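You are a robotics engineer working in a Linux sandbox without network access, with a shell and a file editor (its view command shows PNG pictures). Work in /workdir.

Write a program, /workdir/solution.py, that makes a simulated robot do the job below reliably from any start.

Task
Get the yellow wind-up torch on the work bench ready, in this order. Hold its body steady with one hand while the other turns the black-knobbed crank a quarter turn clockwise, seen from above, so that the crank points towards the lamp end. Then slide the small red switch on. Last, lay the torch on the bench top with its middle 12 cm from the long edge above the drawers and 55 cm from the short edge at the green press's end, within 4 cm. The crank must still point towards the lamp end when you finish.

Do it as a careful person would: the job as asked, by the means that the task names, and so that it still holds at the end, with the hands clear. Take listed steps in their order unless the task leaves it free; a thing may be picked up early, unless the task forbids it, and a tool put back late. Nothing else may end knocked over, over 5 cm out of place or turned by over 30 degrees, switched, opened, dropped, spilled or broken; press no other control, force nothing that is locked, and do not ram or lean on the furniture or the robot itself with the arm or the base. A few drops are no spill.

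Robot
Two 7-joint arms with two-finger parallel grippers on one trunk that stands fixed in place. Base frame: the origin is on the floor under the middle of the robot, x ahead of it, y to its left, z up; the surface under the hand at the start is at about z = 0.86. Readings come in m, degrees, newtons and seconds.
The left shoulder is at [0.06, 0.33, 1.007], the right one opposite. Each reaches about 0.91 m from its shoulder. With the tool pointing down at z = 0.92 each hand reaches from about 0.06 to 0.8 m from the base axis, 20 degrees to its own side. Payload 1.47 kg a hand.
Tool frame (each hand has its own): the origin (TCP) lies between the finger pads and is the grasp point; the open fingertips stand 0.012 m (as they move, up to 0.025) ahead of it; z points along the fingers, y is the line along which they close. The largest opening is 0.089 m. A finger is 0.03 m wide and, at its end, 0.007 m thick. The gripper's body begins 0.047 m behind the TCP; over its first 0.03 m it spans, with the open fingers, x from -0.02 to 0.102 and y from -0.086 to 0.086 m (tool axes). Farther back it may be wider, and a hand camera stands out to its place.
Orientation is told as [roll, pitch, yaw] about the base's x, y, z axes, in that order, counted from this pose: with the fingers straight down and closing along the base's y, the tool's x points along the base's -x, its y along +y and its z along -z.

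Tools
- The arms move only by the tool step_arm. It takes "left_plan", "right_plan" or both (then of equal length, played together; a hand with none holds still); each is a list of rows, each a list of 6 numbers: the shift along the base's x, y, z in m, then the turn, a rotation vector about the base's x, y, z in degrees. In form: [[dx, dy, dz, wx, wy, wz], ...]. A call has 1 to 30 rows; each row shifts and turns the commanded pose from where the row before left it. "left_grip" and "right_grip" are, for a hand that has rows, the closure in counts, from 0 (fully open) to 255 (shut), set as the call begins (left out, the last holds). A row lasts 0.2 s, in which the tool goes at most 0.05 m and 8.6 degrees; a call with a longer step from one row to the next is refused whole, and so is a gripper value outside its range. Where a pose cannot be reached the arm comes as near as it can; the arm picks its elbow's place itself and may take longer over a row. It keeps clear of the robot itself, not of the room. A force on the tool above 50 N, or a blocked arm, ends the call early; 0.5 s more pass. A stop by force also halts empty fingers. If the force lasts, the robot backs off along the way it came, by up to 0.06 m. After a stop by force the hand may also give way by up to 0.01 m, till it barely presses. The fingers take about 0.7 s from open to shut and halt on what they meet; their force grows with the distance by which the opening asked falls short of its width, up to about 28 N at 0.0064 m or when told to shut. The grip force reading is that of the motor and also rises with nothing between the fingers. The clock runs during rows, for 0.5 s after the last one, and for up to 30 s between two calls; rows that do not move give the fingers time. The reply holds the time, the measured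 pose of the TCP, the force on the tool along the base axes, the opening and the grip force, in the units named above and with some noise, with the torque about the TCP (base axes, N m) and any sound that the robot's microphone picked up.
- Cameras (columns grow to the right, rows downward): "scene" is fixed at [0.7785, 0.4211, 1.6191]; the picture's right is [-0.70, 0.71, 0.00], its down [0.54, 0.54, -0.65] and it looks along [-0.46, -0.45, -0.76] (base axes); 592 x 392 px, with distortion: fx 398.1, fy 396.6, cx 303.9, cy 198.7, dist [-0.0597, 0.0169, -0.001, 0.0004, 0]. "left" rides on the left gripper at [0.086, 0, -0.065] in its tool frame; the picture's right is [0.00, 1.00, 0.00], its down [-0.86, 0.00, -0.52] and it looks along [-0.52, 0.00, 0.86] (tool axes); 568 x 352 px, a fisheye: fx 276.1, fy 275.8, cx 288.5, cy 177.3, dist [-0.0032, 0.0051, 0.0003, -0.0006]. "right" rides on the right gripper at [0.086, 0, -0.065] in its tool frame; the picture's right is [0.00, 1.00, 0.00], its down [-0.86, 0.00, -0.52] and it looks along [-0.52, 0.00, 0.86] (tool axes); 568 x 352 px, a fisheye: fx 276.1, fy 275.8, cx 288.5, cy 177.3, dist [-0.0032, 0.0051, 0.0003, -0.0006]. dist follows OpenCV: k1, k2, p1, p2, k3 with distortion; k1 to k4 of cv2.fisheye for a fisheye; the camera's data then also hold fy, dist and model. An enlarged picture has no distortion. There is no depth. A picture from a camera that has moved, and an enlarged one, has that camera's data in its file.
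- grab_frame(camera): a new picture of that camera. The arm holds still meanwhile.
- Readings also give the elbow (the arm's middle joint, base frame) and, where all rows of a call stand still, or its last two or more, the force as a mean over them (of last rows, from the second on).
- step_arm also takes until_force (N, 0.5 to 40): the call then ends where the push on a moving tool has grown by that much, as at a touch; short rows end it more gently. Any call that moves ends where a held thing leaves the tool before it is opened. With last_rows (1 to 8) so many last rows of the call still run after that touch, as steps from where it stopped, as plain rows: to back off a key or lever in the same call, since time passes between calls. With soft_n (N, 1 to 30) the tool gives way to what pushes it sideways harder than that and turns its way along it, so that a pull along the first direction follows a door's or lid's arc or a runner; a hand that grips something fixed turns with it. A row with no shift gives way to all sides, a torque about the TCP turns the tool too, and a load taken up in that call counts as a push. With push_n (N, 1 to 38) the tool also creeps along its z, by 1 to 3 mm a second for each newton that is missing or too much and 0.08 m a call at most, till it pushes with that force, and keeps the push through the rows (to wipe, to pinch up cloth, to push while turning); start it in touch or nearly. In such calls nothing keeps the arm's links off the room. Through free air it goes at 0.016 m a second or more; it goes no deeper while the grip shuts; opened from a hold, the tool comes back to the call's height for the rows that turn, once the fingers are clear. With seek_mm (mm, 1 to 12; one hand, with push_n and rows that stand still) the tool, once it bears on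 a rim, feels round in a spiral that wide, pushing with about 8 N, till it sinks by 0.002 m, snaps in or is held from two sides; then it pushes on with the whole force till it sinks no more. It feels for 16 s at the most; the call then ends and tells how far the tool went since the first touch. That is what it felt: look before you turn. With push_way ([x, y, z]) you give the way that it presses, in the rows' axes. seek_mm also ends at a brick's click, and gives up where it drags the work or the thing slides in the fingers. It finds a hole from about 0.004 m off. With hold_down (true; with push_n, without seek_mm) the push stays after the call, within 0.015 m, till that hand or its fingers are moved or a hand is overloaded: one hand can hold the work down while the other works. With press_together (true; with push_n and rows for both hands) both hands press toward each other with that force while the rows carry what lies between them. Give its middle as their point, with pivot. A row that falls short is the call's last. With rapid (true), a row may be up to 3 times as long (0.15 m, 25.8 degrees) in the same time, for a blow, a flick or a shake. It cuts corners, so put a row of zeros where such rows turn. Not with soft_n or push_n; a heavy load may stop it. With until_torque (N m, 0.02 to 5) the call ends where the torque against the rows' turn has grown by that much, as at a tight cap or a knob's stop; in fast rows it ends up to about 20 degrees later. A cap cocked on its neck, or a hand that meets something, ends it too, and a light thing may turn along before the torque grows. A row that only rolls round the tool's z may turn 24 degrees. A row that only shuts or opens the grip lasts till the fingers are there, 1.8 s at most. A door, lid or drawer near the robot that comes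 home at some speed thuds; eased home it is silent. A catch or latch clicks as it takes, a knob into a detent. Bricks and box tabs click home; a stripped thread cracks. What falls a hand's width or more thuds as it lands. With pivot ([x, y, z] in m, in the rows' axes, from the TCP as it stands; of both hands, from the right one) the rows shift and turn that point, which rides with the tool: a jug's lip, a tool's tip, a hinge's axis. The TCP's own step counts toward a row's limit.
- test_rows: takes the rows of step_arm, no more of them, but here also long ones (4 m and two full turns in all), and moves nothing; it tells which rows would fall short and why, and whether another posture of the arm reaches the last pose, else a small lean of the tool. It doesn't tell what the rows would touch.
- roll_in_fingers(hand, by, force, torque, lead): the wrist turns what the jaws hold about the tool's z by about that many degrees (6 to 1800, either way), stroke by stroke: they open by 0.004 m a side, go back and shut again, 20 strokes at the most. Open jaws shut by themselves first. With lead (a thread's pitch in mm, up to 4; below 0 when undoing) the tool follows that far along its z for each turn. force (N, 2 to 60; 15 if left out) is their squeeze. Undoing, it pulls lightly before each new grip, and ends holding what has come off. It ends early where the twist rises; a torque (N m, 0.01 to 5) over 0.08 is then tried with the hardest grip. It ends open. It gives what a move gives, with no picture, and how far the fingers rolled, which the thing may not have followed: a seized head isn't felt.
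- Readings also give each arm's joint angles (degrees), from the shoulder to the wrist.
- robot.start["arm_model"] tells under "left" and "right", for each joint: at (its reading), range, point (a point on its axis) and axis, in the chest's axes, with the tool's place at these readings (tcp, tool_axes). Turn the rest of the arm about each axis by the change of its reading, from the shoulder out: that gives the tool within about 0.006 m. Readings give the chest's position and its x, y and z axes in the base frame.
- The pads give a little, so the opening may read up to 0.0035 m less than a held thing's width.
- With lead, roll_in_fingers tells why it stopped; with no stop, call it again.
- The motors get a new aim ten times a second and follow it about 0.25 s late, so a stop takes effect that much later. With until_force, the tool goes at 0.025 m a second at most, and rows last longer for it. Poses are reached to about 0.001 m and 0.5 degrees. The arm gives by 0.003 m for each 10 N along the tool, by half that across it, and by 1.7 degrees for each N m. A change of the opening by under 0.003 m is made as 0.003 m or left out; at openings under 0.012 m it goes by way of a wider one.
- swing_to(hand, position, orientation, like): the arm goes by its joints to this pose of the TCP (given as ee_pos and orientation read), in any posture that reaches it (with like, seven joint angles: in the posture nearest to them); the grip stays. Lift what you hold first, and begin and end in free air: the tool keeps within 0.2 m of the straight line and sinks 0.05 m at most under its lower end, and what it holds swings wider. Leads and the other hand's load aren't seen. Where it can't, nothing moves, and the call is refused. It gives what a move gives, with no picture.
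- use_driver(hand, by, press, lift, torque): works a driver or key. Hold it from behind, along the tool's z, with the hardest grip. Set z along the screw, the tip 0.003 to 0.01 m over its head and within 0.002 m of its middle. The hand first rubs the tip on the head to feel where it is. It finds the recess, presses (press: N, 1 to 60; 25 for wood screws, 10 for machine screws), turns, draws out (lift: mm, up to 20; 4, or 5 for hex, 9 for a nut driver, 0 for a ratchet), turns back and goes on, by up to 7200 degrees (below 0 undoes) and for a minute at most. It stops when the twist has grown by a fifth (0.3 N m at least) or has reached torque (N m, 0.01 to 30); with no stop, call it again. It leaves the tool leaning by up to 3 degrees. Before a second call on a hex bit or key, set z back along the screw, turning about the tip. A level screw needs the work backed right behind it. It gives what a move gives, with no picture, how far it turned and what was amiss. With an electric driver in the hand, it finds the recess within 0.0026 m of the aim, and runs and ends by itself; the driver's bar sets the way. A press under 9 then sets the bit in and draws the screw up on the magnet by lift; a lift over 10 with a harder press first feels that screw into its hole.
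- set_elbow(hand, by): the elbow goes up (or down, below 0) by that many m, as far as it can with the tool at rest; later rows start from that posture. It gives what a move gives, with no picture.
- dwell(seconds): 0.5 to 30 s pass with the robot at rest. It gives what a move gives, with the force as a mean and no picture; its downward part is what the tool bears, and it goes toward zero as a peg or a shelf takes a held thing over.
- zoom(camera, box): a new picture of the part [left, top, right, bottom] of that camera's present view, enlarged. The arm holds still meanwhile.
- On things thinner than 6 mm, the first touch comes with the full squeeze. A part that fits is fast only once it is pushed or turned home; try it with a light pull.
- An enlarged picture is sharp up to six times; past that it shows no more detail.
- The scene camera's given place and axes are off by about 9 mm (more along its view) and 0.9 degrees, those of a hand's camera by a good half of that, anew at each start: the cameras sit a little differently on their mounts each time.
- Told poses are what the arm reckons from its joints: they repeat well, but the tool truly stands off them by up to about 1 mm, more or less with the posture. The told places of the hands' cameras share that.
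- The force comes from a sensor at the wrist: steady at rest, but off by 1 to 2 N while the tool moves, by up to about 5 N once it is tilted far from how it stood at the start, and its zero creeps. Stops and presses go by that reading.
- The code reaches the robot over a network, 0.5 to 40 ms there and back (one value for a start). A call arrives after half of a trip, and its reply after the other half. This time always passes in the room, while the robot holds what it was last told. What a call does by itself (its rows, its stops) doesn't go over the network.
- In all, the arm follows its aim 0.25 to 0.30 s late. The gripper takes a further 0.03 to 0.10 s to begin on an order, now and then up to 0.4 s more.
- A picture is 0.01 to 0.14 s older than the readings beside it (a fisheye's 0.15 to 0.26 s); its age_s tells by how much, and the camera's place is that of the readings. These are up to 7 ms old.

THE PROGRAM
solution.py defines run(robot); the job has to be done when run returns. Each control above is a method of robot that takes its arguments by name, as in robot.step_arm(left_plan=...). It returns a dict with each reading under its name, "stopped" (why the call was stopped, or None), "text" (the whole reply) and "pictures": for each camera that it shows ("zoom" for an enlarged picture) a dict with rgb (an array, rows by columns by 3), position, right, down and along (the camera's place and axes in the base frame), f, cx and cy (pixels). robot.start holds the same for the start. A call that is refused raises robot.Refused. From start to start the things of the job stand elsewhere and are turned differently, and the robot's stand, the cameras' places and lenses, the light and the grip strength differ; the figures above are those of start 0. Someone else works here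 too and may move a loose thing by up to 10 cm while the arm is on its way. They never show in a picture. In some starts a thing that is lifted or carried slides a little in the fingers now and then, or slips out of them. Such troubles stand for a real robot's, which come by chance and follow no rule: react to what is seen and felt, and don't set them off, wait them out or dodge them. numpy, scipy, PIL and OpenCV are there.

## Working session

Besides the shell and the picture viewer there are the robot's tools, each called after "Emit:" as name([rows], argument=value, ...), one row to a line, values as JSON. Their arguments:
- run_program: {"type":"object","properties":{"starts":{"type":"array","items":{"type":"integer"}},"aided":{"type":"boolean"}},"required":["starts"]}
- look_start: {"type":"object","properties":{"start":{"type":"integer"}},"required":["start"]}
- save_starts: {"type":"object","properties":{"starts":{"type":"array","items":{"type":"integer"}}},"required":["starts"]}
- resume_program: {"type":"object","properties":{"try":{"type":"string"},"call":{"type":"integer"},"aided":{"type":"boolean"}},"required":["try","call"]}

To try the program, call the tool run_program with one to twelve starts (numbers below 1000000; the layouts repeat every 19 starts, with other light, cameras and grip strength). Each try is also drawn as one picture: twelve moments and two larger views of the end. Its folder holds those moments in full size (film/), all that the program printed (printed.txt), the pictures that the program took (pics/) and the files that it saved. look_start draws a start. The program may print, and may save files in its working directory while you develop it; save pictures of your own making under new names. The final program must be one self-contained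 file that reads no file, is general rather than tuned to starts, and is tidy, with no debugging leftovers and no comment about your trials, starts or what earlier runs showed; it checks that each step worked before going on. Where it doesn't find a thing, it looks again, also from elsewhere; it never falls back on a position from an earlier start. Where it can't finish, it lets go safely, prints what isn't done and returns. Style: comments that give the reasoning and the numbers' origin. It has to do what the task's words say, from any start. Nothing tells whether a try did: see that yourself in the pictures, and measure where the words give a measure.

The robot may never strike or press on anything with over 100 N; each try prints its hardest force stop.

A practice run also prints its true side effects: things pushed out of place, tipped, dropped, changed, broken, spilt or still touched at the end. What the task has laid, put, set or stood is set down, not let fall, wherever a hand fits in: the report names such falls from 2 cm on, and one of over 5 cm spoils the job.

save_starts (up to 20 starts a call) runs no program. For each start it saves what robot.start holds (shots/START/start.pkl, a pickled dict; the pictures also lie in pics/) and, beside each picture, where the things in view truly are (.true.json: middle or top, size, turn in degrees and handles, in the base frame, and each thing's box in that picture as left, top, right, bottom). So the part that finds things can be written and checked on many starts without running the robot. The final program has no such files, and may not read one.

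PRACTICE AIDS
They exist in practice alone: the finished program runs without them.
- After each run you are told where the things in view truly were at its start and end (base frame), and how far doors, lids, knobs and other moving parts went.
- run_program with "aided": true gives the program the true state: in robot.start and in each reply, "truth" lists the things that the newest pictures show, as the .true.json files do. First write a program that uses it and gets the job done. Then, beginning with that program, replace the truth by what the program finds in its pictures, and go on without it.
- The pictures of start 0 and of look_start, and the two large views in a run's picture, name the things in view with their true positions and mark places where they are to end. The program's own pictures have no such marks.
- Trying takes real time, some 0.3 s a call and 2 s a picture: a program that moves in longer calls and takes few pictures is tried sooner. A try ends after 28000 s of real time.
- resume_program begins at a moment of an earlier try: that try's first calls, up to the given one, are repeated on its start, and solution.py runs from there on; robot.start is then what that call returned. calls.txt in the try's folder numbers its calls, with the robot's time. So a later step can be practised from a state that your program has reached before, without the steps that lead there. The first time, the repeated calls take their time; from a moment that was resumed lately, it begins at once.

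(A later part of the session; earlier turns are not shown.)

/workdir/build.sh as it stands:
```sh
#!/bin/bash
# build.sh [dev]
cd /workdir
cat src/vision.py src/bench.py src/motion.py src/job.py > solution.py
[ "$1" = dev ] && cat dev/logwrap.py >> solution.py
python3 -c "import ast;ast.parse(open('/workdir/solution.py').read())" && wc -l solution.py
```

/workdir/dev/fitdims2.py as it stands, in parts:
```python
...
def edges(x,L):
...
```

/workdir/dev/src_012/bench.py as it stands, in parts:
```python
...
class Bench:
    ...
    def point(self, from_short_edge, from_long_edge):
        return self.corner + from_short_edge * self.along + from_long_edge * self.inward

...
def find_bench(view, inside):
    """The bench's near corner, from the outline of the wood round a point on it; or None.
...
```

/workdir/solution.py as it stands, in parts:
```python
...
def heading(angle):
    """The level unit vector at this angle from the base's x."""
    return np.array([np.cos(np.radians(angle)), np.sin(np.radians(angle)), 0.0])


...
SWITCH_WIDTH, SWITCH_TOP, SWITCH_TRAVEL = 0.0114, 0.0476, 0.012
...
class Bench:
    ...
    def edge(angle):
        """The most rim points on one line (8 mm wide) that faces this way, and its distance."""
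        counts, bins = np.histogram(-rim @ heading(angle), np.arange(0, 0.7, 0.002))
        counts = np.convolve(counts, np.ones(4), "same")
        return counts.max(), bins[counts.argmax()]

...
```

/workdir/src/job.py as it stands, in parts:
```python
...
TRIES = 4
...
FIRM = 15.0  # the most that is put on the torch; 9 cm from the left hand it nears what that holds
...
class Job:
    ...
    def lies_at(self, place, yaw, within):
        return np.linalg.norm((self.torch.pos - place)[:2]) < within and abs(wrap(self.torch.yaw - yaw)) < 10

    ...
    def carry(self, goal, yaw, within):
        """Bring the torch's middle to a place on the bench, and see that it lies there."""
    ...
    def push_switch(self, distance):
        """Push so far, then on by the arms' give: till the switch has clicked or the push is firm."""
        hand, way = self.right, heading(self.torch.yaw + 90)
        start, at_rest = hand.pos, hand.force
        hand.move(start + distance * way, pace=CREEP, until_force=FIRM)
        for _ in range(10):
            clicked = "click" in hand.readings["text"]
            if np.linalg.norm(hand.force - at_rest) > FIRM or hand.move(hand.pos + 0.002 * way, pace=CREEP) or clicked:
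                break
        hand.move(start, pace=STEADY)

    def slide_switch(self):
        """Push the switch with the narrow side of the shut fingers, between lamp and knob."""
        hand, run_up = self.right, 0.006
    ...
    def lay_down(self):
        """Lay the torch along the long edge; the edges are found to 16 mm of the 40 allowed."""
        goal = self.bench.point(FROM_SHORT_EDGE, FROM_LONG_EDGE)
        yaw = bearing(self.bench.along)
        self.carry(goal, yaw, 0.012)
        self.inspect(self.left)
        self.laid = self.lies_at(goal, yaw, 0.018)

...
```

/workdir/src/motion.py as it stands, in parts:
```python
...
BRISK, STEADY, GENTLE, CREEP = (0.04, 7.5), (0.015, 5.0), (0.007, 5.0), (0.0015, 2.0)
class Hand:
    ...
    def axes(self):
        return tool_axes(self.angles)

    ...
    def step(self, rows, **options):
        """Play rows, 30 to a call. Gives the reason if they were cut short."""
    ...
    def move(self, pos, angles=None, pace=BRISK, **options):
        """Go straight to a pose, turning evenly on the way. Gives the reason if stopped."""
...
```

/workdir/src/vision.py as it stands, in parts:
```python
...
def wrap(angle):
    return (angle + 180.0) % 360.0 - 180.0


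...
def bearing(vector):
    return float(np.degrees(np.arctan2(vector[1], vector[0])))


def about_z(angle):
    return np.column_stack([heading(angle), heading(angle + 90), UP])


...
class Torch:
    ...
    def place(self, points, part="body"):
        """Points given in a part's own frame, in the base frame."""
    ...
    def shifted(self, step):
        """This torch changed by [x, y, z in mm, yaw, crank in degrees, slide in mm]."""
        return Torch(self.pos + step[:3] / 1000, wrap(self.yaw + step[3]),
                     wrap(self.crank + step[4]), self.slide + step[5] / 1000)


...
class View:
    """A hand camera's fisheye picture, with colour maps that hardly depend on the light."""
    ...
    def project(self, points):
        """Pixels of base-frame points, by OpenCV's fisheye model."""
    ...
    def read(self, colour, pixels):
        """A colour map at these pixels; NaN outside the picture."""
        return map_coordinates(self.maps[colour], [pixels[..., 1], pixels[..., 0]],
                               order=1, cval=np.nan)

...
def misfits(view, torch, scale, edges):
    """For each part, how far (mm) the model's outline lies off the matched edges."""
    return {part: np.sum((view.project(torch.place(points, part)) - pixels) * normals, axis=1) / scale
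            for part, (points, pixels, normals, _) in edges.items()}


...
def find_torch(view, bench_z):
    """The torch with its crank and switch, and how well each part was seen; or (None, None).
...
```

Emit:
save_starts(starts=[200,201,202,203,204,205,206,207,208,209,210,211,212,213,214,215,216,217,218,219])

```text
shots/200: start.pkl, pics/000_scene.true.json, pics/000_right.true.json, pics/000_left.true.json
shots/201: start.pkl, pics/000_scene.true.json, pics/000_right.true.json, pics/000_left.true.json
shots/202: start.pkl, pics/000_scene.true.json, pics/000_right.true.json, pics/000_left.true.json
shots/203: start.pkl, pics/000_scene.true.json, pics/000_right.true.json, pics/000_left.true.json
shots/204: start.pkl, pics/000_scene.true.json, pics/000_right.true.json, pics/000_left.true.json
shots/205: start.pkl, pics/000_scene.true.json, pics/000_right.true.json, pics/000_left.true.json
shots/206: start.pkl, pics/000_scene.true.json, pics/000_right.true.json, pics/000_left.true.json
shots/207: start.pkl, pics/000_scene.true.json, pics/000_right.true.json, pics/000_left.true.json
shots/208: start.pkl, pics/000_scene.true.json, pics/000_right.true.json, pics/000_left.true.json
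shots/209: start.pkl, pics/000_scene.true.json, pics/000_right.true.json, pics/000_left.true.json
shots/210: start.pkl, pics/000_scene.true.json, pics/000_right.true.json, pics/000_left.true.json
shots/211: start.pkl, pics/000_scene.true.json, pics/000_right.true.json, pics/000_left.true.json
shots/212: start.pkl, pics/000_scene.true.json, pics/000_right.true.json, pics/000_left.true.json
shots/213: start.pkl, pics/000_scene.true.json, pics/000_right.true.json, pics/000_left.true.json
shots/214: start.pkl, pics/000_scene.true.json, pics/000_right.true.json, pics/000_left.true.json
shots/215: start.pkl, pics/000_scene.true.json, pics/000_right.true.json, pics/000_left.true.json
shots/216: start.pkl, pics/000_scene.true.json, pics/000_right.true.json, pics/000_left.true.json
shots/217: start.pkl, pics/000_scene.true.json, pics/000_right.true.json, pics/000_left.true.json
shots/218: start.pkl, pics/000_scene.true.json, pics/000_right.true.json, pics/000_left.true.json
shots/219: start.pkl, pics/000_scene.true.json, pics/000_right.true.json, pics/000_left.true.json
```

Emit:
save_starts(starts=[220,221,222,223,224,225,226,227,228,229,230,231,232,233,234,235,236,237,238,239])

```text
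shots/220: start.pkl, pics/000_scene.true.json, pics/000_right.true.json, pics/000_left.true.json
shots/221: start.pkl, pics/000_scene.true.json, pics/000_right.true.json, pics/000_left.true.json
shots/222: start.pkl, pics/000_scene.true.json, pics/000_right.true.json, pics/000_left.true.json
shots/223: start.pkl, pics/000_scene.true.json, pics/000_right.true.json, pics/000_left.true.json
shots/224: start.pkl, pics/000_scene.true.json, pics/000_right.true.json, pics/000_left.true.json
shots/225: start.pkl, pics/000_scene.true.json, pics/000_right.true.json, pics/000_left.true.json
shots/226: start.pkl, pics/000_scene.true.json, pics/000_right.true.json, pics/000_left.true.json
shots/227: start.pkl, pics/000_scene.true.json, pics/000_right.true.json, pics/000_left.true.json
shots/228: start.pkl, pics/000_scene.true.json, pics/000_right.true.json, pics/000_left.true.json
shots/229: start.pkl, pics/000_scene.true.json, pics/000_right.true.json, pics/000_left.true.json
shots/230: start.pkl, pics/000_scene.true.json, pics/000_right.true.json, pics/000_left.true.json
shots/231: start.pkl, pics/000_scene.true.json, pics/000_right.true.json, pics/000_left.true.json
shots/232: start.pkl, pics/000_scene.true.json, pics/000_right.true.json, pics/000_left.true.json
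shots/233: start.pkl, pics/000_scene.true.json, pics/000_right.true.json, pics/000_left.true.json
shots/234: start.pkl, pics/000_scene.true.json, pics/000_right.true.json, pics/000_left.true.json
shots/235: start.pkl, pics/000_scene.true.json, pics/000_right.true.json, pics/000_left.true.json
shots/236: start.pkl, pics/000_scene.true.json, pics/000_right.true.json, pics/000_left.true.json
shots/237: start.pkl, pics/000_scene.true.json, pics/000_right.true.json, pics/000_left.true.json
shots/238: start.pkl, pics/000_scene.true.json, pics/000_right.true.json, pics/000_left.true.json
shots/239: start.pkl, pics/000_scene.true.json, pics/000_right.true.json, pics/000_left.true.json
```

Emit:
save_starts(starts=[240,241,242,243,244,245,246,247,248,249,250,251,252,253,254,255,256,257,258,259])

```text
shots/240: start.pkl, pics/000_scene.true.json, pics/000_right.true.json, pics/000_left.true.json
shots/241: start.pkl, pics/000_scene.true.json, pics/000_right.true.json, pics/000_left.true.json
shots/242: start.pkl, pics/000_scene.true.json, pics/000_right.true.json, pics/000_left.true.json
shots/243: start.pkl, pics/000_scene.true.json, pics/000_right.true.json, pics/000_left.true.json
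shots/244: start.pkl, pics/000_scene.true.json, pics/000_right.true.json, pics/000_left.true.json
shots/245: start.pkl, pics/000_scene.true.json, pics/000_right.true.json, pics/000_left.true.json
shots/246: start.pkl, pics/000_scene.true.json, pics/000_right.true.json, pics/000_left.true.json
shots/247: start.pkl, pics/000_scene.true.json, pics/000_right.true.json, pics/000_left.true.json
shots/248: start.pkl, pics/000_scene.true.json, pics/000_right.true.json, pics/000_left.true.json
shots/249: start.pkl, pics/000_scene.true.json, pics/000_right.true.json, pics/000_left.true.json
shots/250: start.pkl, pics/000_scene.true.json, pics/000_right.true.json, pics/000_left.true.json
shots/251: start.pkl, pics/000_scene.true.json, pics/000_right.true.json, pics/000_left.true.json
shots/252: start.pkl, pics/000_scene.true.json, pics/000_right.true.json, pics/000_left.true.json
shots/253: start.pkl, pics/000_scene.true.json, pics/000_right.true.json, pics/000_left.true.json
shots/254: start.pkl, pics/000_scene.true.json, pics/000_right.true.json, pics/000_left.true.json
shots/255: start.pkl, pics/000_scene.true.json, pics/000_right.true.json, pics/000_left.true.json
shots/256: start.pkl, pics/000_scene.true.json, pics/000_right.true.json, pics/000_left.true.json
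shots/257: start.pkl, pics/000_scene.true.json, pics/000_right.true.json, pics/000_left.true.json
shots/258: start.pkl, pics/000_scene.true.json, pics/000_right.true.json, pics/000_left.true.json
shots/259: start.pkl, pics/000_scene.true.json, pics/000_right.true.json, pics/000_left.true.json
```

```bash
cd /workdir; cat > dev/t_scene.py <<'E'
"""find_scene on the saved starts, as the program does it from the start pictures."""
import pickle,sys,json,glob
exec(open('src/vision.py').read()+open('src/bench.py').read())
np.set_printoptions(precision=1,suppress=True,linewidth=170)
rows=[]
for n in sorted(int(d.split('/')[1]) for d in glob.glob('shots/*')):
    s=pickle.load(open(f'shots/{n}/start.pkl','rb')); T={}
    for c in('scene','left','right'):
        for t in json.load(open(f'shots/{n}/pics/000_{c}.true.json'))['things']: T[t['name']]=t
    c=np.array(T['wind-up torch']['centre']); goal=np.array(T['bench top']['top'])+[-0.322,-0.315,0]
    res=[]
    for h in('right','left'):
        v=View(s['pictures'][h],s['pictures'][h]['position']); t,sh=find_torch(v,0.86)
        b=find_bench(v,np.r_[(t.pos if t else c)[:2],0.86])
        res.append((t and np.linalg.norm((t.pos-c)[:2])*1000, t and abs(wrap(t.yaw-T['wind-up torch']['yaw'])), b and np.linalg.norm((b.point(.55,.12)-goal)[:2])*1000, b and bearing(b.along)-45))
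    rows.append(res)
    if any(r[0] is None or r[2] is None or r[0]>20 or r[1]>5 or r[2]>15 for r in res): print(n,[[x if x is None else round(float(x),1) for x in r] for r in res])
for k,h in enumerate(('right','left')):
    A=np.array([[np.nan if x is None else x for x in r[k]] for r in rows]); print(h,len(A),'missing',np.isnan(A).sum(0),'median',np.nanmedian(np.abs(A),0),'max',np.nanmax(np.abs(A),0))
E
python3 dev/t_scene.py
```

```text
1 [[5.7, 0.3, 6.3, -0.2], [9.4, 0.2, None, None]]
2 [[14.7, 0.4, 14.4, 0.2], [4.9, 0.3, None, None]]
3 [[3.3, 0.3, 11.4, -0.0], [3.1, 0.2, 23.3, -0.5]]
4 [[6.9, 0.1, 10.8, -0.0], [5.0, 0.0, None, None]]
5 [[7.8, 0.1, 4.6, -0.2], [2.6, 0.2, 18.5, -0.0]]
7 [[9.1, 0.4, 14.6, -0.8], [2.1, 0.5, None, None]]
11 [[6.5, 0.6, 15.1, -1.0], [5.7, 0.0, 18.1, -0.2]]
14 [[5.7, 0.0, 6.5, -0.5], [7.9, 0.3, None, None]]
16 [[8.2, 0.0, 8.1, -0.0], [9.6, 0.2, 22.6, 0.2]]
20 [[2.7, 0.8, 4.7, -0.0], [4.3, 0.7, 16.6, 0.2]]
21 [[2.9, 0.6, 8.0, -0.5], [6.9, 0.6, None, None]]
22 [[8.4, 0.2, 16.1, -0.2], [1.1, 0.1, 26.3, -0.0]]
23 [[5.7, 0.2, 10.4, -0.5], [8.5, 0.1, None, None]]
24 [[12.6, 0.2, 11.0, -0.2], [2.8, 0.7, 25.4, -0.2]]
25 [[1.8, 0.3, 8.0, -0.5], [3.1, 0.3, None, None]]
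26 [[5.9, 0.4, 4.4, 0.5], [6.6, 0.2, None, None]]
27 [[1.5, 0.1, 4.2, -0.2], [7.7, 0.4, 21.0, -0.0]]
28 [[7.0, 0.5, 12.2, -0.0], [9.8, 0.2, None, None]]
33 [[4.9, 0.4, 8.0, -0.0], [6.0, 0.1, None, None]]
35 [[11.0, 0.8, 9.8, -0.5], [8.2, 0.6, None, None]]
37 [[1.6, 0.3, 7.1, -0.2], [10.1, 0.6, 23.9, -0.0]]
38 [[2.1, 0.5, 7.0, -0.5], [10.1, 0.2, None, None]]Traceback (most recent call last):
  File "/workdir/dev/t_scene.py", line 10, in <module>
    c=np.array(T['wind-up torch']['centre']); goal=np.array(T['bench top']['top'])+[-0.322,-0.315,0]
                                                            ~^^^^^^^^^^^^^
KeyError: 'bench top'
```

```bash
cd /workdir; python3 - <<'E'
import json,glob
for n in sorted(int(d.split('/')[1]) for d in glob.glob('shots/*')):
    T={}
    for c in('scene','left','right'):
        for t in json.load(open(f'shots/{n}/pics/000_{c}.true.json'))['things']: T[t['name']]=t
    if 'bench top' not in T: print(n,n%19,list(T))
E
cat > dev/t_scene.py <<'E'
"""find_scene on the saved starts, as the program does it from the start pictures."""
import pickle,sys,json,glob
exec(open('src/vision.py').read()+open('src/bench.py').read())
np.set_printoptions(precision=1,suppress=True,linewidth=170)
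rows=[];vec=[[],[]]
for n in sorted(int(d.split('/')[1]) for d in glob.glob('shots/*')):
    s=pickle.load(open(f'shots/{n}/start.pkl','rb')); T={}
    for c in('scene','left','right'):
        for t in json.load(open(f'shots/{n}/pics/000_{c}.true.json'))['things']: T[t['name']]=t
    c=np.array(T['wind-up torch']['centre']); goal=np.array(T['bench top']['top'])+[-0.322,-0.315,0] if 'bench top' in T else np.full(3,np.nan)
    res=[]
    for k,h in enumerate(('right','left')):
        v=View(s['pictures'][h],s['pictures'][h]['position']); t,sh=find_torch(v,0.86)
        b=find_bench(v,np.r_[(t.pos if t else c)[:2],0.86])
        res.append((t and np.linalg.norm((t.pos-c)[:2])*1000, t and abs(wrap(t.yaw-T['wind-up torch']['yaw'])), b and np.linalg.norm((b.point(.55,.12)-goal)[:2])*1000, b and bearing(b.along)-45))
        if b: vec[k].append(((b.point(.55,.12)-goal)@about_z(45))[:2]*1000)
    rows.append(res); r=res[0]
    if r[0] is None or r[2] is None or r[0]>20 or r[1]>5 or r[2]>15 or res[1][0] is None: print(n,[[x if x is None else round(float(x),1) for x in r] for r in res])
for k,h in enumerate(('right','left')):
    A=np.array([[np.nan if x is None else x for x in r[k]] for r in rows]); print(h,len(A),'missing',np.isnan(A).sum(0),'median',np.nanmedian(np.abs(A),0),'max',np.nanmax(np.abs(A),0),'bias along/inward',np.nanmean(vec[k],0),'sd',np.nanstd(vec[k],0))
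E
python3 dev/t_scene.py
```

```text
39 1 ['wind-up torch', 'torch crank', 'torch switch']
11 [[6.5, 0.6, 15.1, -1.0], [5.7, 0.0, 18.1, -0.2]]
22 [[8.4, 0.2, 16.1, -0.2], [1.1, 0.1, 26.3, -0.0]]
48 [[11.6, 0.4, 17.5, -0.0], [11.5, 0.2, 7.2, -0.8]]
222 [[12.7, 1.3, 19.8, -1.0], [6.1, 0.3, 10.0, 0.5]]
251 [[9.6, 0.4, 15.8, -0.5], [8.1, 0.3, None, None]]
258 [[8.5, 0.1, 15.9, -0.5], [9.2, 0.5, 6.7, -1.0]]
right 119 missing [0 0 1 0] median [5.9 0.3 7.7 0.2] max [14.7  1.3 19.8  1. ] bias along/inward [ 2.7 -4. ] sd [4.6 5.8]
left 119 missing [ 0  0 39 38] median [ 5.8  0.3 12.2  0.2] max [15.2  1.6 28.   1.5] bias along/inward [5.3 7.7] sd [7.6 9.2]
```

```bash
cd /workdir; python3 - <<'E'
import pickle
exec(open('src/vision.py').read()+open('src/bench.py').read())
np.set_printoptions(precision=1,suppress=True)
for run,top in (('014_start7',[0.958,0.456,0.86]),('014_start0',[0.958,0.527,0.86])):
    for pic,pos,w,T in pickle.load(open(f'runs/{run}/views.pkl','rb')):
        if 'overviews' in w:
            v=View(pic,pos); t,sh=find_torch(v,0.86); c=np.array(T['wind-up torch']['centre'])
            b=find_bench(v,np.r_[c[:2],0.86])
            print(run,w,t and (t.pos-c)[:2]*1000, b and ((b.point(.55,.12)-np.array(top)-[-0.322,-0.315,0])@about_z(45))[:2]*1000)
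E
python3 - <<'E'
p='/workdir/src/job.py'; s=open(p).read()
s=s.replace('the edges are found to 16 mm of the 40 allowed','finding the edges takes up to half of the 40 mm allowed')
s=s.replace('self.carry(goal, yaw, 0.012)','self.carry(goal, yaw, 0.008)').replace('self.lies_at(goal, yaw, 0.018)','self.lies_at(goal, yaw, 0.012)')
open(p,'w').write(s)
E
./build.sh; sed -n '455,890p' solution.py | awk 'length>110{print FILENAME": "NR": "length}' ; awk 'length>112{print NR": "length}' solution.py; python3 -m pyflakes solution.py 2>&1 | head
```

```text
014_start7 find_scene/overviews/look [5.9 2.2] None
014_start7 find_scene/overviews/look [2.6 3.3] [ 7.3 -1. ]
014_start7 find_scene/overviews/look [1.2 0.7] None
014_start7 find_scene/overviews/look [-1.5 -0.4] [ 9.2 -7.9]
014_start0 find_scene/overviews/look [-0.3 -7.5] [-2.3 -8.3]
014_start0 find_scene/overviews/look [ 0.2 -6.4] [ -2.3 -10.3]
014_start0 set_square/carry/grasp/observe/search/overviews/look [ 0.9 -3.1] [ 3.7 -6.4]
847 solution.py
-: 302: 119
261: 115
273: 117
756: 119
python3.13: No module named pyflakes
```

```bash
cd /workdir; awk 'length>104{print FILENAME":"FNR": "$0}' src/*.py; python3 - <<'E'
import ast,collections,re
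src=open('/workdir/solution.py').read(); t=ast.parse(src)
names=[n.name for n in ast.walk(t) if isinstance(n,(ast.FunctionDef,ast.ClassDef))]+[x.id for n in t.body if isinstance(n,ast.Assign) for x in ast.walk(n) if isinstance(x,ast.Name) and isinstance(x.ctx,ast.Store)]+[a.asname or a.name for n in t.body if isinstance(n,(ast.Import,ast.ImportFrom)) for a in n.names]
print('used once:',[n for n in names if len(re.findall(r'\b'+n+r'\b',src))<2])
E
```

```text
src/job.py:45:         for x, y, yaw in ((0.35, 0.0, 0), (0.30, -0.15, 0), (0.45, 0.15, 20), (0.45, 0.0, hand.mid_yaw)):
src/job.py:127:         return np.linalg.norm((self.torch.pos - place)[:2]) < within and abs(wrap(self.torch.yaw - yaw)) < 10
src/job.py:282:             if np.linalg.norm(hand.force - at_rest) > FIRM or hand.move(hand.pos + 0.002 * way, pace=CREEP) or clicked:
src/job.py:319:         """Lay the torch along the long edge; finding the edges takes up to half of the 40 mm allowed."""
src/motion.py:61:         rows = [np.r_[shift / count, Rotation.from_matrix(after @ before.T).as_rotvec(degrees=True)].tolist()
src/vision.py:261:         along = np.r_[0, np.cumsum(np.linalg.norm(np.diff(view.project(torch.place(ring, part)), axis=0), axis=1))]
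src/vision.py:273:         fall = np.nan_to_num(view.read(colour, line - normals[:, None]) - view.read(colour, line + normals[:, None]))
src/vision.py:276:         edges[part] = (points[found], line[np.arange(count), peak][found], normals[found], in_sight.sum())
src/vision.py:297:             return np.concatenate([*misfits(view, torch.shifted(step), scale, edges).values(), step / 30])
used once: ['run']
```

```bash
cd /workdir; python3 - <<'E'
def sub(p,pairs):
    s=open(p).read()
    for a,b in pairs:
        assert s.count(a)==1,(p,a)
        s=s.replace(a,b)
    open(p,'w').write(s)
sub('src/job.py',[
('''        for x, y, yaw in ((0.35, 0.0, 0), (0.30, -0.15, 0), (0.45, 0.15, 20), (0.45, 0.0, hand.mid_yaw)):
''','''        for x, y, yaw in ((0.35, 0, 0), (0.3, -0.15, 0), (0.45, 0.15, 20), (0.45, 0, hand.mid_yaw)):
'''),
('''        return np.linalg.norm((self.torch.pos - place)[:2]) < within and abs(wrap(self.torch.yaw - yaw)) < 10
''','''        off = np.linalg.norm((self.torch.pos - place)[:2])
        return off < within and abs(wrap(self.torch.yaw - yaw)) < 10
'''),
('''        for _ in range(10):
            clicked = "click" in hand.readings["text"]
            if np.linalg.norm(hand.force - at_rest) > FIRM or hand.move(hand.pos + 0.002 * way, pace=CREEP) or clicked:
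                break
''','''        for _ in range(10):
            if np.linalg.norm(hand.force - at_rest) > FIRM:
                break
            # The click comes shortly before the switch's end, so one more step follows it.
            clicked = "click" in hand.readings["text"]
            if hand.move(hand.pos + 0.002 * way, pace=CREEP) or clicked:
                break
'''),
('''        """Lay the torch along the long edge; finding the edges takes up to half of the 40 mm allowed."""
''','''        """Lay the torch along the long edge. The edges' error may take half of the 40 mm allowed."""
'''),
])
sub('src/motion.py',[
('''        rows = [np.r_[shift / count, Rotation.from_matrix(after @ before.T).as_rotvec(degrees=True)].tolist()
                for before, after in zip(axes, axes[1:])]
        return self.step(rows, **options)
''','''        twists = [Rotation.from_matrix(after @ before.T).as_rotvec(degrees=True)
                  for before, after in zip(axes, axes[1:])]
        return self.step([np.r_[shift / count, twist].tolist() for twist in twists], **options)
'''),
])
sub('src/vision.py',[
('''        along = np.r_[0, np.cumsum(np.linalg.norm(np.diff(view.project(torch.place(ring, part)), axis=0), axis=1))]
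''','''        sides = np.diff(view.project(torch.place(ring, part)), axis=0)
        along = np.r_[0, np.cumsum(np.linalg.norm(sides, axis=1))]
'''),
('''        fall = np.nan_to_num(view.read(colour, line - normals[:, None]) - view.read(colour, line + normals[:, None]))
''','''        inner, outer = (view.read(colour, line + way * normals[:, None]) for way in (-1, 1))
        fall = np.nan_to_num(inner - outer)
'''),
('''        edges[part] = (points[found], line[np.arange(count), peak][found], normals[found], in_sight.sum())
''','''        sharpest = line[np.arange(count), peak]
        edges[part] = (points[found], sharpest[found], normals[found], in_sight.sum())
'''),
('''            return np.concatenate([*misfits(view, torch.shifted(step), scale, edges).values(), step / 30])
''','''            off = misfits(view, torch.shifted(step), scale, edges)
            return np.concatenate([*off.values(), step / 30])
'''),
])
E
./build.sh; sed -n '/the job$/,$p' solution.py
```

```text
855 solution.py
# ---------------------------------------------------------------------------- the job

FROM_SHORT_EDGE, FROM_LONG_EDGE = 0.55, 0.12
TRIES = 4
TOUCH = 6.0  # ends a guarded move; three times the force reading's error in motion
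FIRM = 15.0  # the most that is put on the torch; 9 cm from the left hand it nears what that holds

# Both arms have reach to spare here, the right one even when it leans away from the robot.
WORK_SPOT, WORK_YAW = np.array([0.40, -0.04, 0.0]), 90.0

# Where the left TCP goes on the torch. From above: between switch and crank, the palm 7 mm
# over the knob. On the tail: leaning 60 degrees, which leaves the top free; the fingers then
# pass 12 mm under the crank and end 6 mm over the bench.
TOP_GRIP = np.array([-0.010, 0.0, 0.038])
TAIL_GRIP, TAIL_LEAN = np.array([0.057, 0.0, 0.031]), 60.0
LIFT = 0.018  # enough to clear the bench, and little to fall if the torch slips
WEIGHT = 2.7  # of the torch, as the wrist feels it
SLACK = 0.018  # fingers opened by this much are clear of what they held, and of the other hand

CRANK_TOLERANCE = 7.0  # the knob is then 5 mm off the middle line; the cameras read it to 1.5 mm
BLADE_WIDTH = 0.031    # of the shut fingers' end, which is 12 mm thick


class Job:
    def __init__(self, robot):
        self.robot = robot
        readings = dict(robot.start)
        self.left, self.right = Hand(robot, "left", readings), Hand(robot, "right", readings)
        self.bench_z = BENCH_Z
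        self.torch = self.bench = None
        self.unloaded = 0.0  # what the left wrist reads along z with nothing in the hand
        self.lifted = False
        self.crank_done = self.switch_done = self.laid = False

    # ------------------------------------------------------------------------ finding

    def note(self, seen):
        """Take over where the torch was seen; it lies on the bench, whose height is known."""
        self.torch = replace(seen, pos=np.array([*seen.pos[:2], self.bench_z]))

    def overviews(self, hand):
        """Views from high up: ahead of the robot, to either side, and with the hand turned."""
        for x, y, yaw in ((0.35, 0, 0), (0.3, -0.15, 0), (0.45, 0.15, 20), (0.45, 0, hand.mid_yaw)):
            hand.move(np.array([*hand.pos[:2], max(hand.pos[2], self.bench_z + 0.2)]))
            hand.move(np.array([x, y, self.bench_z + 0.36]), [0, 0, yaw])
            yield hand.look()

    def find_scene(self):
        """Find the torch roughly, and the bench's corner."""
        pictures = [self.robot.start["pictures"][side] for side in ("right", "left")]
        for view in chain((View(p, p["position"]) for p in pictures), self.overviews(self.left)):
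            seen, _ = find_torch(view, self.bench_z)
            if seen:
                self.note(seen)
            if self.torch:
                self.bench = find_bench(view, self.torch.pos)
            if self.bench:
                return
        raise Unfinished("I can't find the " + ("bench's edges" if self.torch else "torch"))

    def search(self, hand):
        """Find the torch again after it has gone from where it was."""
        for view in self.overviews(hand):
            seen, _ = find_torch(view, self.bench_z)
            if seen:
                return self.note(seen)
        raise Unfinished("I have lost sight of the torch")

    def glance(self, hand, yaw, lean=0.0, aim=MIDDLE, gap=0.125):
        """One look, with the fingers pointing at a point of the torch from a gap away."""
        angles = [0, lean, yaw]
        hand.move(self.torch.place(aim) - gap * tool_axes(angles)[:, 2], angles)
        return find_torch(hand.look(), self.bench_z)

    def observe(self, hand, *stance):
        """Measure the torch from close by, following it if it isn't where it was."""
        for _ in range(TRIES):
            expected = self.torch
            seen, _ = self.glance(hand, *stance)
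            if seen is None:
                self.search(hand)
                continue
            self.note(seen)
            if np.linalg.norm(self.torch.pos - expected.pos) < 0.025:
                return seen
        raise Unfinished("I can't get a clear view of the torch")

    def inspect(self, hand):
        """Read crank and switch. From the lamp end neither hides the other."""
        for turn, lean, gap in ((0, -10, 0.125), (35, -20, 0.15), (70, -20, 0.15), (-20, -20, 0.15)):
            seen, shares = self.glance(hand, self.torch.yaw + turn, lean, MIDDLE, gap)
            # Before the left hand's black finger only half of the knob's outline shows.
            if seen and min(shares["knob"], shares["switch"]) > 0.4:
                self.note(seen)
                self.crank_done = abs(seen.crank) < CRANK_TOLERANCE
                self.switch_done = seen.slide > SWITCH_TRAVEL - 0.0015
                return
        raise Unfinished("I can't make out the crank and the switch")

    def calibrate(self, hand, stances):
        """Find where the camera truly sits on the hand, from views round the torch.

        An error of the mount turns with the hand while the torch stays, so least squares
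        tell the two apart. Views that disagree mean that the torch was moved meanwhile.
        """
        for _ in range(TRIES):
            rows, seen = [], []
            for stance in stances:
                seen.append(self.observe(hand, *stance).pos)
                rows.append(np.hstack([np.eye(3), -hand.axes]))
            rows, seen = np.vstack(rows), np.concatenate(seen)
            # The views give the bench's height to 3 mm; the told one is better if it agrees.
            height = np.linalg.lstsq(rows, seen, rcond=None)[0][2]
            height = BENCH_Z if abs(height - BENCH_Z) < 0.008 else height
            rows, seen = np.delete(rows, 2, axis=1), seen - rows[:, 2] * height
            fit = np.linalg.lstsq(rows, seen, rcond=None)[0]
            if np.abs(rows @ fit - seen).max() < 0.003:
                hand.mount = hand.mount + fit[2:]
                self.bench_z = height
                return self.note(replace(self.torch, pos=fit[:2]))
            stances = stances[::-1]
        raise Unfinished("the views of the torch don't agree")

    def lies_at(self, place, yaw, within):
        off = np.linalg.norm((self.torch.pos - place)[:2])
        return off < within and abs(wrap(self.torch.yaw - yaw)) < 10

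    # ------------------------------------------------------------------------ holding

    def grasp(self, point, lean, gap, flip=0):
        """One try at shutting the left hand on the body; flip turns the hand end for end."""
        hand, expected = self.left, self.torch
        self.observe(hand, expected.yaw + flip, lean, point, gap)
        if not self.lies_at(expected.pos, expected.yaw, 0.025):
            return False
        target, angles = self.torch.place(point), [0, lean, self.torch.yaw + flip]
        outside = target - gap * tool_axes(angles)[:, 2]
        if not hand.reach(outside, angles):
            return False
        if not hand.move(target, angles, STEADY, until_force=TOUCH):
            # A last look between the open fingers: someone may have moved it on the way in.
            seen, shares = fit_outline(hand.look(), self.torch, (4, 2.5, 1.5))
            if shares["body"] > 0.35 and np.linalg.norm(seen.pos - self.torch.pos) < 0.006:
                self.unloaded = hand.force[2]
                hand.grip(0)
                if self.holding():
                    return True
                hand.grip(FULL_OPENING)
        hand.move(outside, pace=STEADY)
        return False

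    def holding(self):
        """The pads give by up to 3.5 mm, so the opening may read that much less."""
        return -0.005 < self.left.width - BODY_WIDTH < 0.003

    def bearing_it(self):
        """Whether the torch hangs in the hand. A doubtful reading is taken again at rest."""
        if self.unloaded - self.left.force[2] < WEIGHT / 2:
            self.left.rest()
        return self.holding() and self.unloaded - self.left.force[2] > WEIGHT / 2

    def convey(self, target, yaw):
        """Lift the gripped torch and take it to a pose, for as long as it hangs in the hand.

        If it slips it lands between the fingers, and they would slide on into the crank,
        12 mm away. So it is weighed after every 20 mm and 30 degrees.
        """
        hand = self.left
        start, end = np.r_[hand.pos + LIFT * UP, hand.angles[2]], np.r_[target, hand.unwound(yaw)]
        legs = int(max(np.linalg.norm((end - start)[:3]) / 0.02, abs(end[3] - start[3]) / 30)) + 1
        self.lifted = True
        for pose in np.linspace(start, end, legs + 1):
            if hand.move(pose[:3], [0, 0, pose[3]], GENTLE) or not self.bearing_it():
                return

    def set_down(self):
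        """Lower the torch till the bench bears it.

        A firm press levels it if it has tipped in the fingers.
        """
        if self.holding():
            low = np.array([*self.left.pos[:2], self.bench_z + TOP_GRIP[2] - 0.002])
            self.left.move(low, pace=CREEP, until_force=FIRM)
        self.lifted = False

    def release(self):
        self.left.grip(FULL_OPENING)
        self.left.back_off(0.07)

    def carry(self, goal, yaw, within):
        """Bring the torch's middle to a place on the bench, and see that it lies there."""
        hand = self.left
        target = Torch(np.array([*goal[:2], self.bench_z + LIFT]), yaw).place(TOP_GRIP)
        for _ in range(3 * TRIES):
            if self.lies_at(goal, yaw, within):
                break
            # The camera belongs at the lamp end, unless the wrist would come near its stop.
            flip = 0 if abs(wrap(self.torch.yaw - hand.mid_yaw)) < 135 else 180
            if self.grasp(TOP_GRIP, 0, 0.065, flip):
                self.convey(target, yaw + flip)
                self.set_down()
                self.release()
                in_hand = wrap(hand.angles[2] - flip)
                self.note(replace(self.torch, pos=hand.pos - about_z(in_hand) @ TOP_GRIP, yaw=in_hand))
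                self.observe(hand, hand.angles[2])
        if not self.lies_at(goal, yaw, within):
            raise Unfinished("I can't carry the torch")

    def set_square(self):
        """Set the torch where both hands can work on it, well in from both edges."""
        along, inward = self.bench.distances(WORK_SPOT)
        self.carry(self.bench.point(max(along, 0.15), np.clip(inward, 0.10, 0.18)), WORK_YAW, 0.025)

    def hold_tail(self):
        for _ in range(TRIES):
            self.set_square()
            if self.grasp(TAIL_GRIP, TAIL_LEAN, 0.09):
                return
        raise Unfinished("I can't take hold of the torch's tail")

    # ------------------------------------------------------------------------ crank and switch

    def come_in(self, tips, angles):
        """Bring the right fingertips to a point: from above, the last 3 cm along the fingers."""
        if not self.holding():
            raise Unfinished("the left hand has lost its hold")
        hand, ahead = self.right, tool_axes(angles)[:, 2]
        target = tips - TIPS_AHEAD * ahead
        outside = target - 0.03 * ahead
        hand.move(outside + 0.06 * UP, angles)
        return hand.reach(outside, angles) and not hand.move(target, angles, STEADY, until_force=TOUCH)

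    def lead_knob(self):
        """Take the gripped knob round the axle till the crank points at the lamp.

        Together the arms give by over 1 mm for each newton of drag, some 10 degrees of the
        crank in all. Their readings show it, so the knob is led on by what is still missing.
        The hand turns with the crank: the knob doesn't spin freely between the pads.
        """
        left, right = self.left, self.right
        to_axle = left.axes.T @ (self.torch.place(CRANK_AXLE) - left.pos)
        to_lamp = left.axes.T @ heading(self.torch.yaw + 180)
        for _ in range(TRIES):
            axle = left.pos + left.axes @ to_axle
            knob = right.pos + TIPS_AHEAD * right.axes[:, 2]
            missing = wrap(bearing(knob - axle) - bearing(left.axes @ to_lamp))
            count = int(abs(missing) / 4) + 1  # rows of 4 degrees at most
            if abs(missing) < 1 or right.step([[0, 0, 0, 0, 0, -missing / count]] * count,
                                              pivot=(axle - right.pos).tolist()):
                return

    def turn_crank(self):
        hand = self.right
        for _ in range(TRIES):
            if not -30 < self.torch.crank < 110:
                raise Unfinished("the crank stands where the hand can't take it")
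            # Pads across the knob's way and 6 mm over the arm. Leaning 25 degrees away from
            # the axle keeps the hand clear of the left one's camera.
            tips = self.torch.place([CRANK_RADIUS, 0, KNOB_FOOT + 0.006], "knob")
            hand.grip(KNOB_WIDTH + SLACK)
            if self.come_in(tips, [0, -25, self.torch.yaw + self.torch.crank]):
                hand.grip(0)
                if abs(hand.width - KNOB_WIDTH) < 0.005:
                    self.lead_knob()
                hand.grip(KNOB_WIDTH + SLACK)
            hand.back_off(0.04)
            hand.grip(FULL_OPENING)
            self.inspect(hand)
            if abs(self.torch.crank) < CRANK_TOLERANCE / 2:
                break
        if not self.crank_done:
            raise Unfinished("the crank doesn't come to point at the lamp")

    def push_switch(self, distance):
        """Push so far, then on by the arms' give: till the switch has clicked or the push is firm."""
        hand, way = self.right, heading(self.torch.yaw + 90)
        start, at_rest = hand.pos, hand.force
        hand.move(start + distance * way, pace=CREEP, until_force=FIRM)
        for _ in range(10):
            if np.linalg.norm(hand.force - at_rest) > FIRM:
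                break
            # The click comes shortly before the switch's end, so one more step follows it.
            clicked = "click" in hand.readings["text"]
            if hand.move(hand.pos + 0.002 * way, pace=CREEP) or clicked:
                break
        hand.move(start, pace=STEADY)

    def slide_switch(self):
        """Push the switch with the narrow side of the shut fingers, between lamp and knob."""
        hand, run_up = self.right, 0.006
        for _ in range(TRIES):
            # Leaning 15 degrees towards the lamp keeps the fingers' thicker part off the knob;
            # their lowest corner is then 2.5 mm over the body and 5 mm under the switch's top.
            behind = SWITCH_WIDTH / 2 + run_up + BLADE_WIDTH / 2
            tips = self.torch.place(SWITCH_OFF + [0, -behind, SWITCH_TOP - 0.0033])
            hand.grip(0)
            if self.come_in(tips, [-15, 0, self.torch.yaw + 90]):
                self.push_switch(run_up + SWITCH_TRAVEL)
            hand.back_off(0.06)
            hand.grip(FULL_OPENING)
            self.inspect(hand)
            if self.switch_done:
                return
        raise Unfinished("the switch doesn't slide on")

    # ------------------------------------------------------------------------ the whole

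    def work_controls(self):
        self.hold_tail()
        self.inspect(self.right)
        if not self.crank_done:
            self.turn_crank()
        if not self.switch_done:
            self.slide_switch()
        if not self.crank_done:  # nudged by the push on the switch
            self.turn_crank()
        self.right.park()
        self.release()

    def lay_down(self):
        """Lay the torch along the long edge. The edges' error may take half of the 40 mm allowed."""
        goal = self.bench.point(FROM_SHORT_EDGE, FROM_LONG_EDGE)
        yaw = bearing(self.bench.along)
        self.carry(goal, yaw, 0.008)
        self.inspect(self.left)
        self.laid = self.lies_at(goal, yaw, 0.012)

    def do(self):
        self.right.park()
        self.find_scene()
        # Stances are (yaw, lean): two opposite ones tell the level error, a leaning one the height.
        self.calibrate(self.left, [(0, 0), (90, 30), (180, 0)])
        self.set_square()
        self.left.park()
        self.calibrate(self.right, [(-90, 30), (-180, 0), (-270, 0)])
        self.right.park()
        for _ in range(TRIES):
            if not (self.crank_done and self.switch_done):
                self.laid = False
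                self.work_controls()
            self.lay_down()
            if self.crank_done and self.switch_done and self.laid:
                return self.left.park()
        raise Unfinished("the torch doesn't stay as it should")

    def let_go(self):
        """Leave the torch on the bench and draw both hands clear."""
        if self.lifted:
            self.set_down()
        for hand in (self.right, self.left):
            if hand.pos[2] < self.bench_z + 0.12:
                # Only a hand on the knob or the body has to open; shut fingers come out as they are.
                if hand.width > 0.01:
                    hand.grip(min(hand.width + SLACK, FULL_OPENING))
                hand.back_off(0.08)
            hand.park()

    def left_to_do(self):
        steps = {"turning the crank": self.crank_done, "sliding the switch on": self.switch_done,
                 "laying the torch in its place": self.laid}
        return ", ".join(step for step, done in steps.items() if not done)


def run(robot):
    job = Job(robot)
    try:
        job.do()
    except (Unfinished, robot.Refused) as why:
        print(f"Stopped: {why}. Not done: {job.left_to_do() or 'nothing'}.")
        with suppress(robot.Refused):
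            job.let_go()
    else:
        along, inward = job.bench.distances(job.torch.pos)
        print(f"Done: switch on, crank {abs(job.torch.crank):.0f} degrees off the lamp, middle "
              f"{100 * inward:.1f} cm from the long edge and {100 * along:.1f} cm from the short one.")
```

```bash
cd /workdir; python3 - <<'E'
def sub(p,pairs):
    s=open(p).read()
    for a,b in pairs:
        assert s.count(a)==1,(p,a)
        s=s.replace(a,b)
    open(p,'w').write(s)
sub('src/job.py',[
('''FIRM = 15.0  # the most that is put on the torch; 9 cm from the left hand it nears what that holds
''','''FIRM = 15.0  # a firm push: half of what the fingers grip with, so the torch stays put in them
'''),
('''    def push_switch(self, distance):
        """Push so far, then on by the arms' give: till the switch has clicked or the push is firm."""
        hand, way = self.right, heading(self.torch.yaw + 90)
        start, at_rest = hand.pos, hand.force
        hand.move(start + distance * way, pace=CREEP, until_force=FIRM)
        for _ in range(10):
            if np.linalg.norm(hand.force - at_rest) > FIRM:
                break
            # The click comes shortly before the switch's end, so one more step follows it.
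''','''    def push_switch(self, distance, most):
        """Push so far, then on by the arms' give, till the switch clicks or the force is reached."""
        hand, way = self.right, heading(self.torch.yaw + 90)
        start, at_rest = hand.pos, hand.force
        hand.move(start + distance * way, pace=CREEP, until_force=most)
        for _ in range(int(most / 1.5)):  # against a stop, each step of 2 mm adds about 1.5 N
            if np.linalg.norm(hand.force - at_rest) > most:
                break
            # One more step follows the click, to press the switch home.
'''),
('''        hand, run_up = self.right, 0.006
        for _ in range(TRIES):
''','''        hand, run_up = self.right, 0.006
        for most in np.linspace(FIRM, 2 * FIRM, TRIES).tolist():  # a stiff one gets more each time
'''),
('self.push_switch(run_up + SWITCH_TRAVEL)','self.push_switch(run_up + SWITCH_TRAVEL, most)'),
])
E
cat > dev/faults2.py <<'E'

# ======================= fault injection (development only) =======================
# The switch is taken as "still off" twice, so the harder pushes run against its end stop.
_ins = Job.inspect; _n = [0]
def _inspect2(self, hand):
    _ins(self, hand)
    if self.switch_done and hand is self.right and _n[0] < 3:
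        _n[0] += 1; self.switch_done = False
Job.inspect = _inspect2
E
./build.sh dev; cat dev/faults2.py >> solution.py
```

```text
905 solution.py
```

Emit:
run_program(starts=[7], aided=true)

```text
start 7: the program ran to its end; ended at 328 s after 235 calls; force stops 0; side effects: none; picture: runs/018_start7/film.png
truly, at the start (base frame, m): wind-up torch middle [0.492, 0.021, 0.883], turned -25.0 degrees; torch crank middle [0.507, -0.013, 0.917], turned to 0.0 degrees (shut 0.0, open 360.0); torch switch middle [0.457, 0.029, 0.904], slid to -0.0 (shut 0.0, open 0.012); bench top top [0.958, 0.456, 0.86], turned 45.0 degrees
truly, at the end (base frame, m): wind-up torch middle [0.646, 0.13, 0.883], turned 44.0 degrees; torch crank middle [0.648, 0.131, 0.917], turned to 88.7 degrees (shut 0.0, open 360.0); torch switch middle [0.618, 0.108, 0.904], slid to 0.012 (shut 0.0, open 0.012); bench top top [0.958, 0.456, 0.86], turned 45.0 degrees; kitchen scale tare button middle [0.593, -0.459, 0.879], slid to -0.0 (shut 0.0, open 0.002)
truly, parts that move: torch crank turns from 0 (shut) to 360 (open) degrees: 0 at the start, -2.2 to 91.9 on the way, 88.7 at the end; torch switch slides from 0 (shut) to 12 (open) mm: -0 at the start, -0 to 12 on the way, 12 at the end; kitchen scale tare button slides from 0 (shut) to 2 (open) mm: -0 at the start, -0 to -0 on the way, -0 at the end; bench far right top drawer slides from 0 (shut) to 347 (open) mm: 0 at the start, 0 to 0 on the way, 0 at the end; press ram slides from 0 (shut) to 80 (open) mm: -0 at the start, -0 to -0 on the way, -0 at the end; battery test button slides from 0 (shut) to 3 (open) mm: -0 at the start, -0 to -0 on the way, -0 at the end; print button slides from 0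 (shut) to 3 (open) mm: -0 at the start, -0 to -0 on the way, -0 at the end; label word dial turns from -60 (shut) to 60 (open) degrees: -0 at the start, -0 to -0 on the way, -0 at the end
Done: switch on, crank 1 degrees off the lamp, middle 12.0 cm from the long edge and 54.9 cm from the short one.
```

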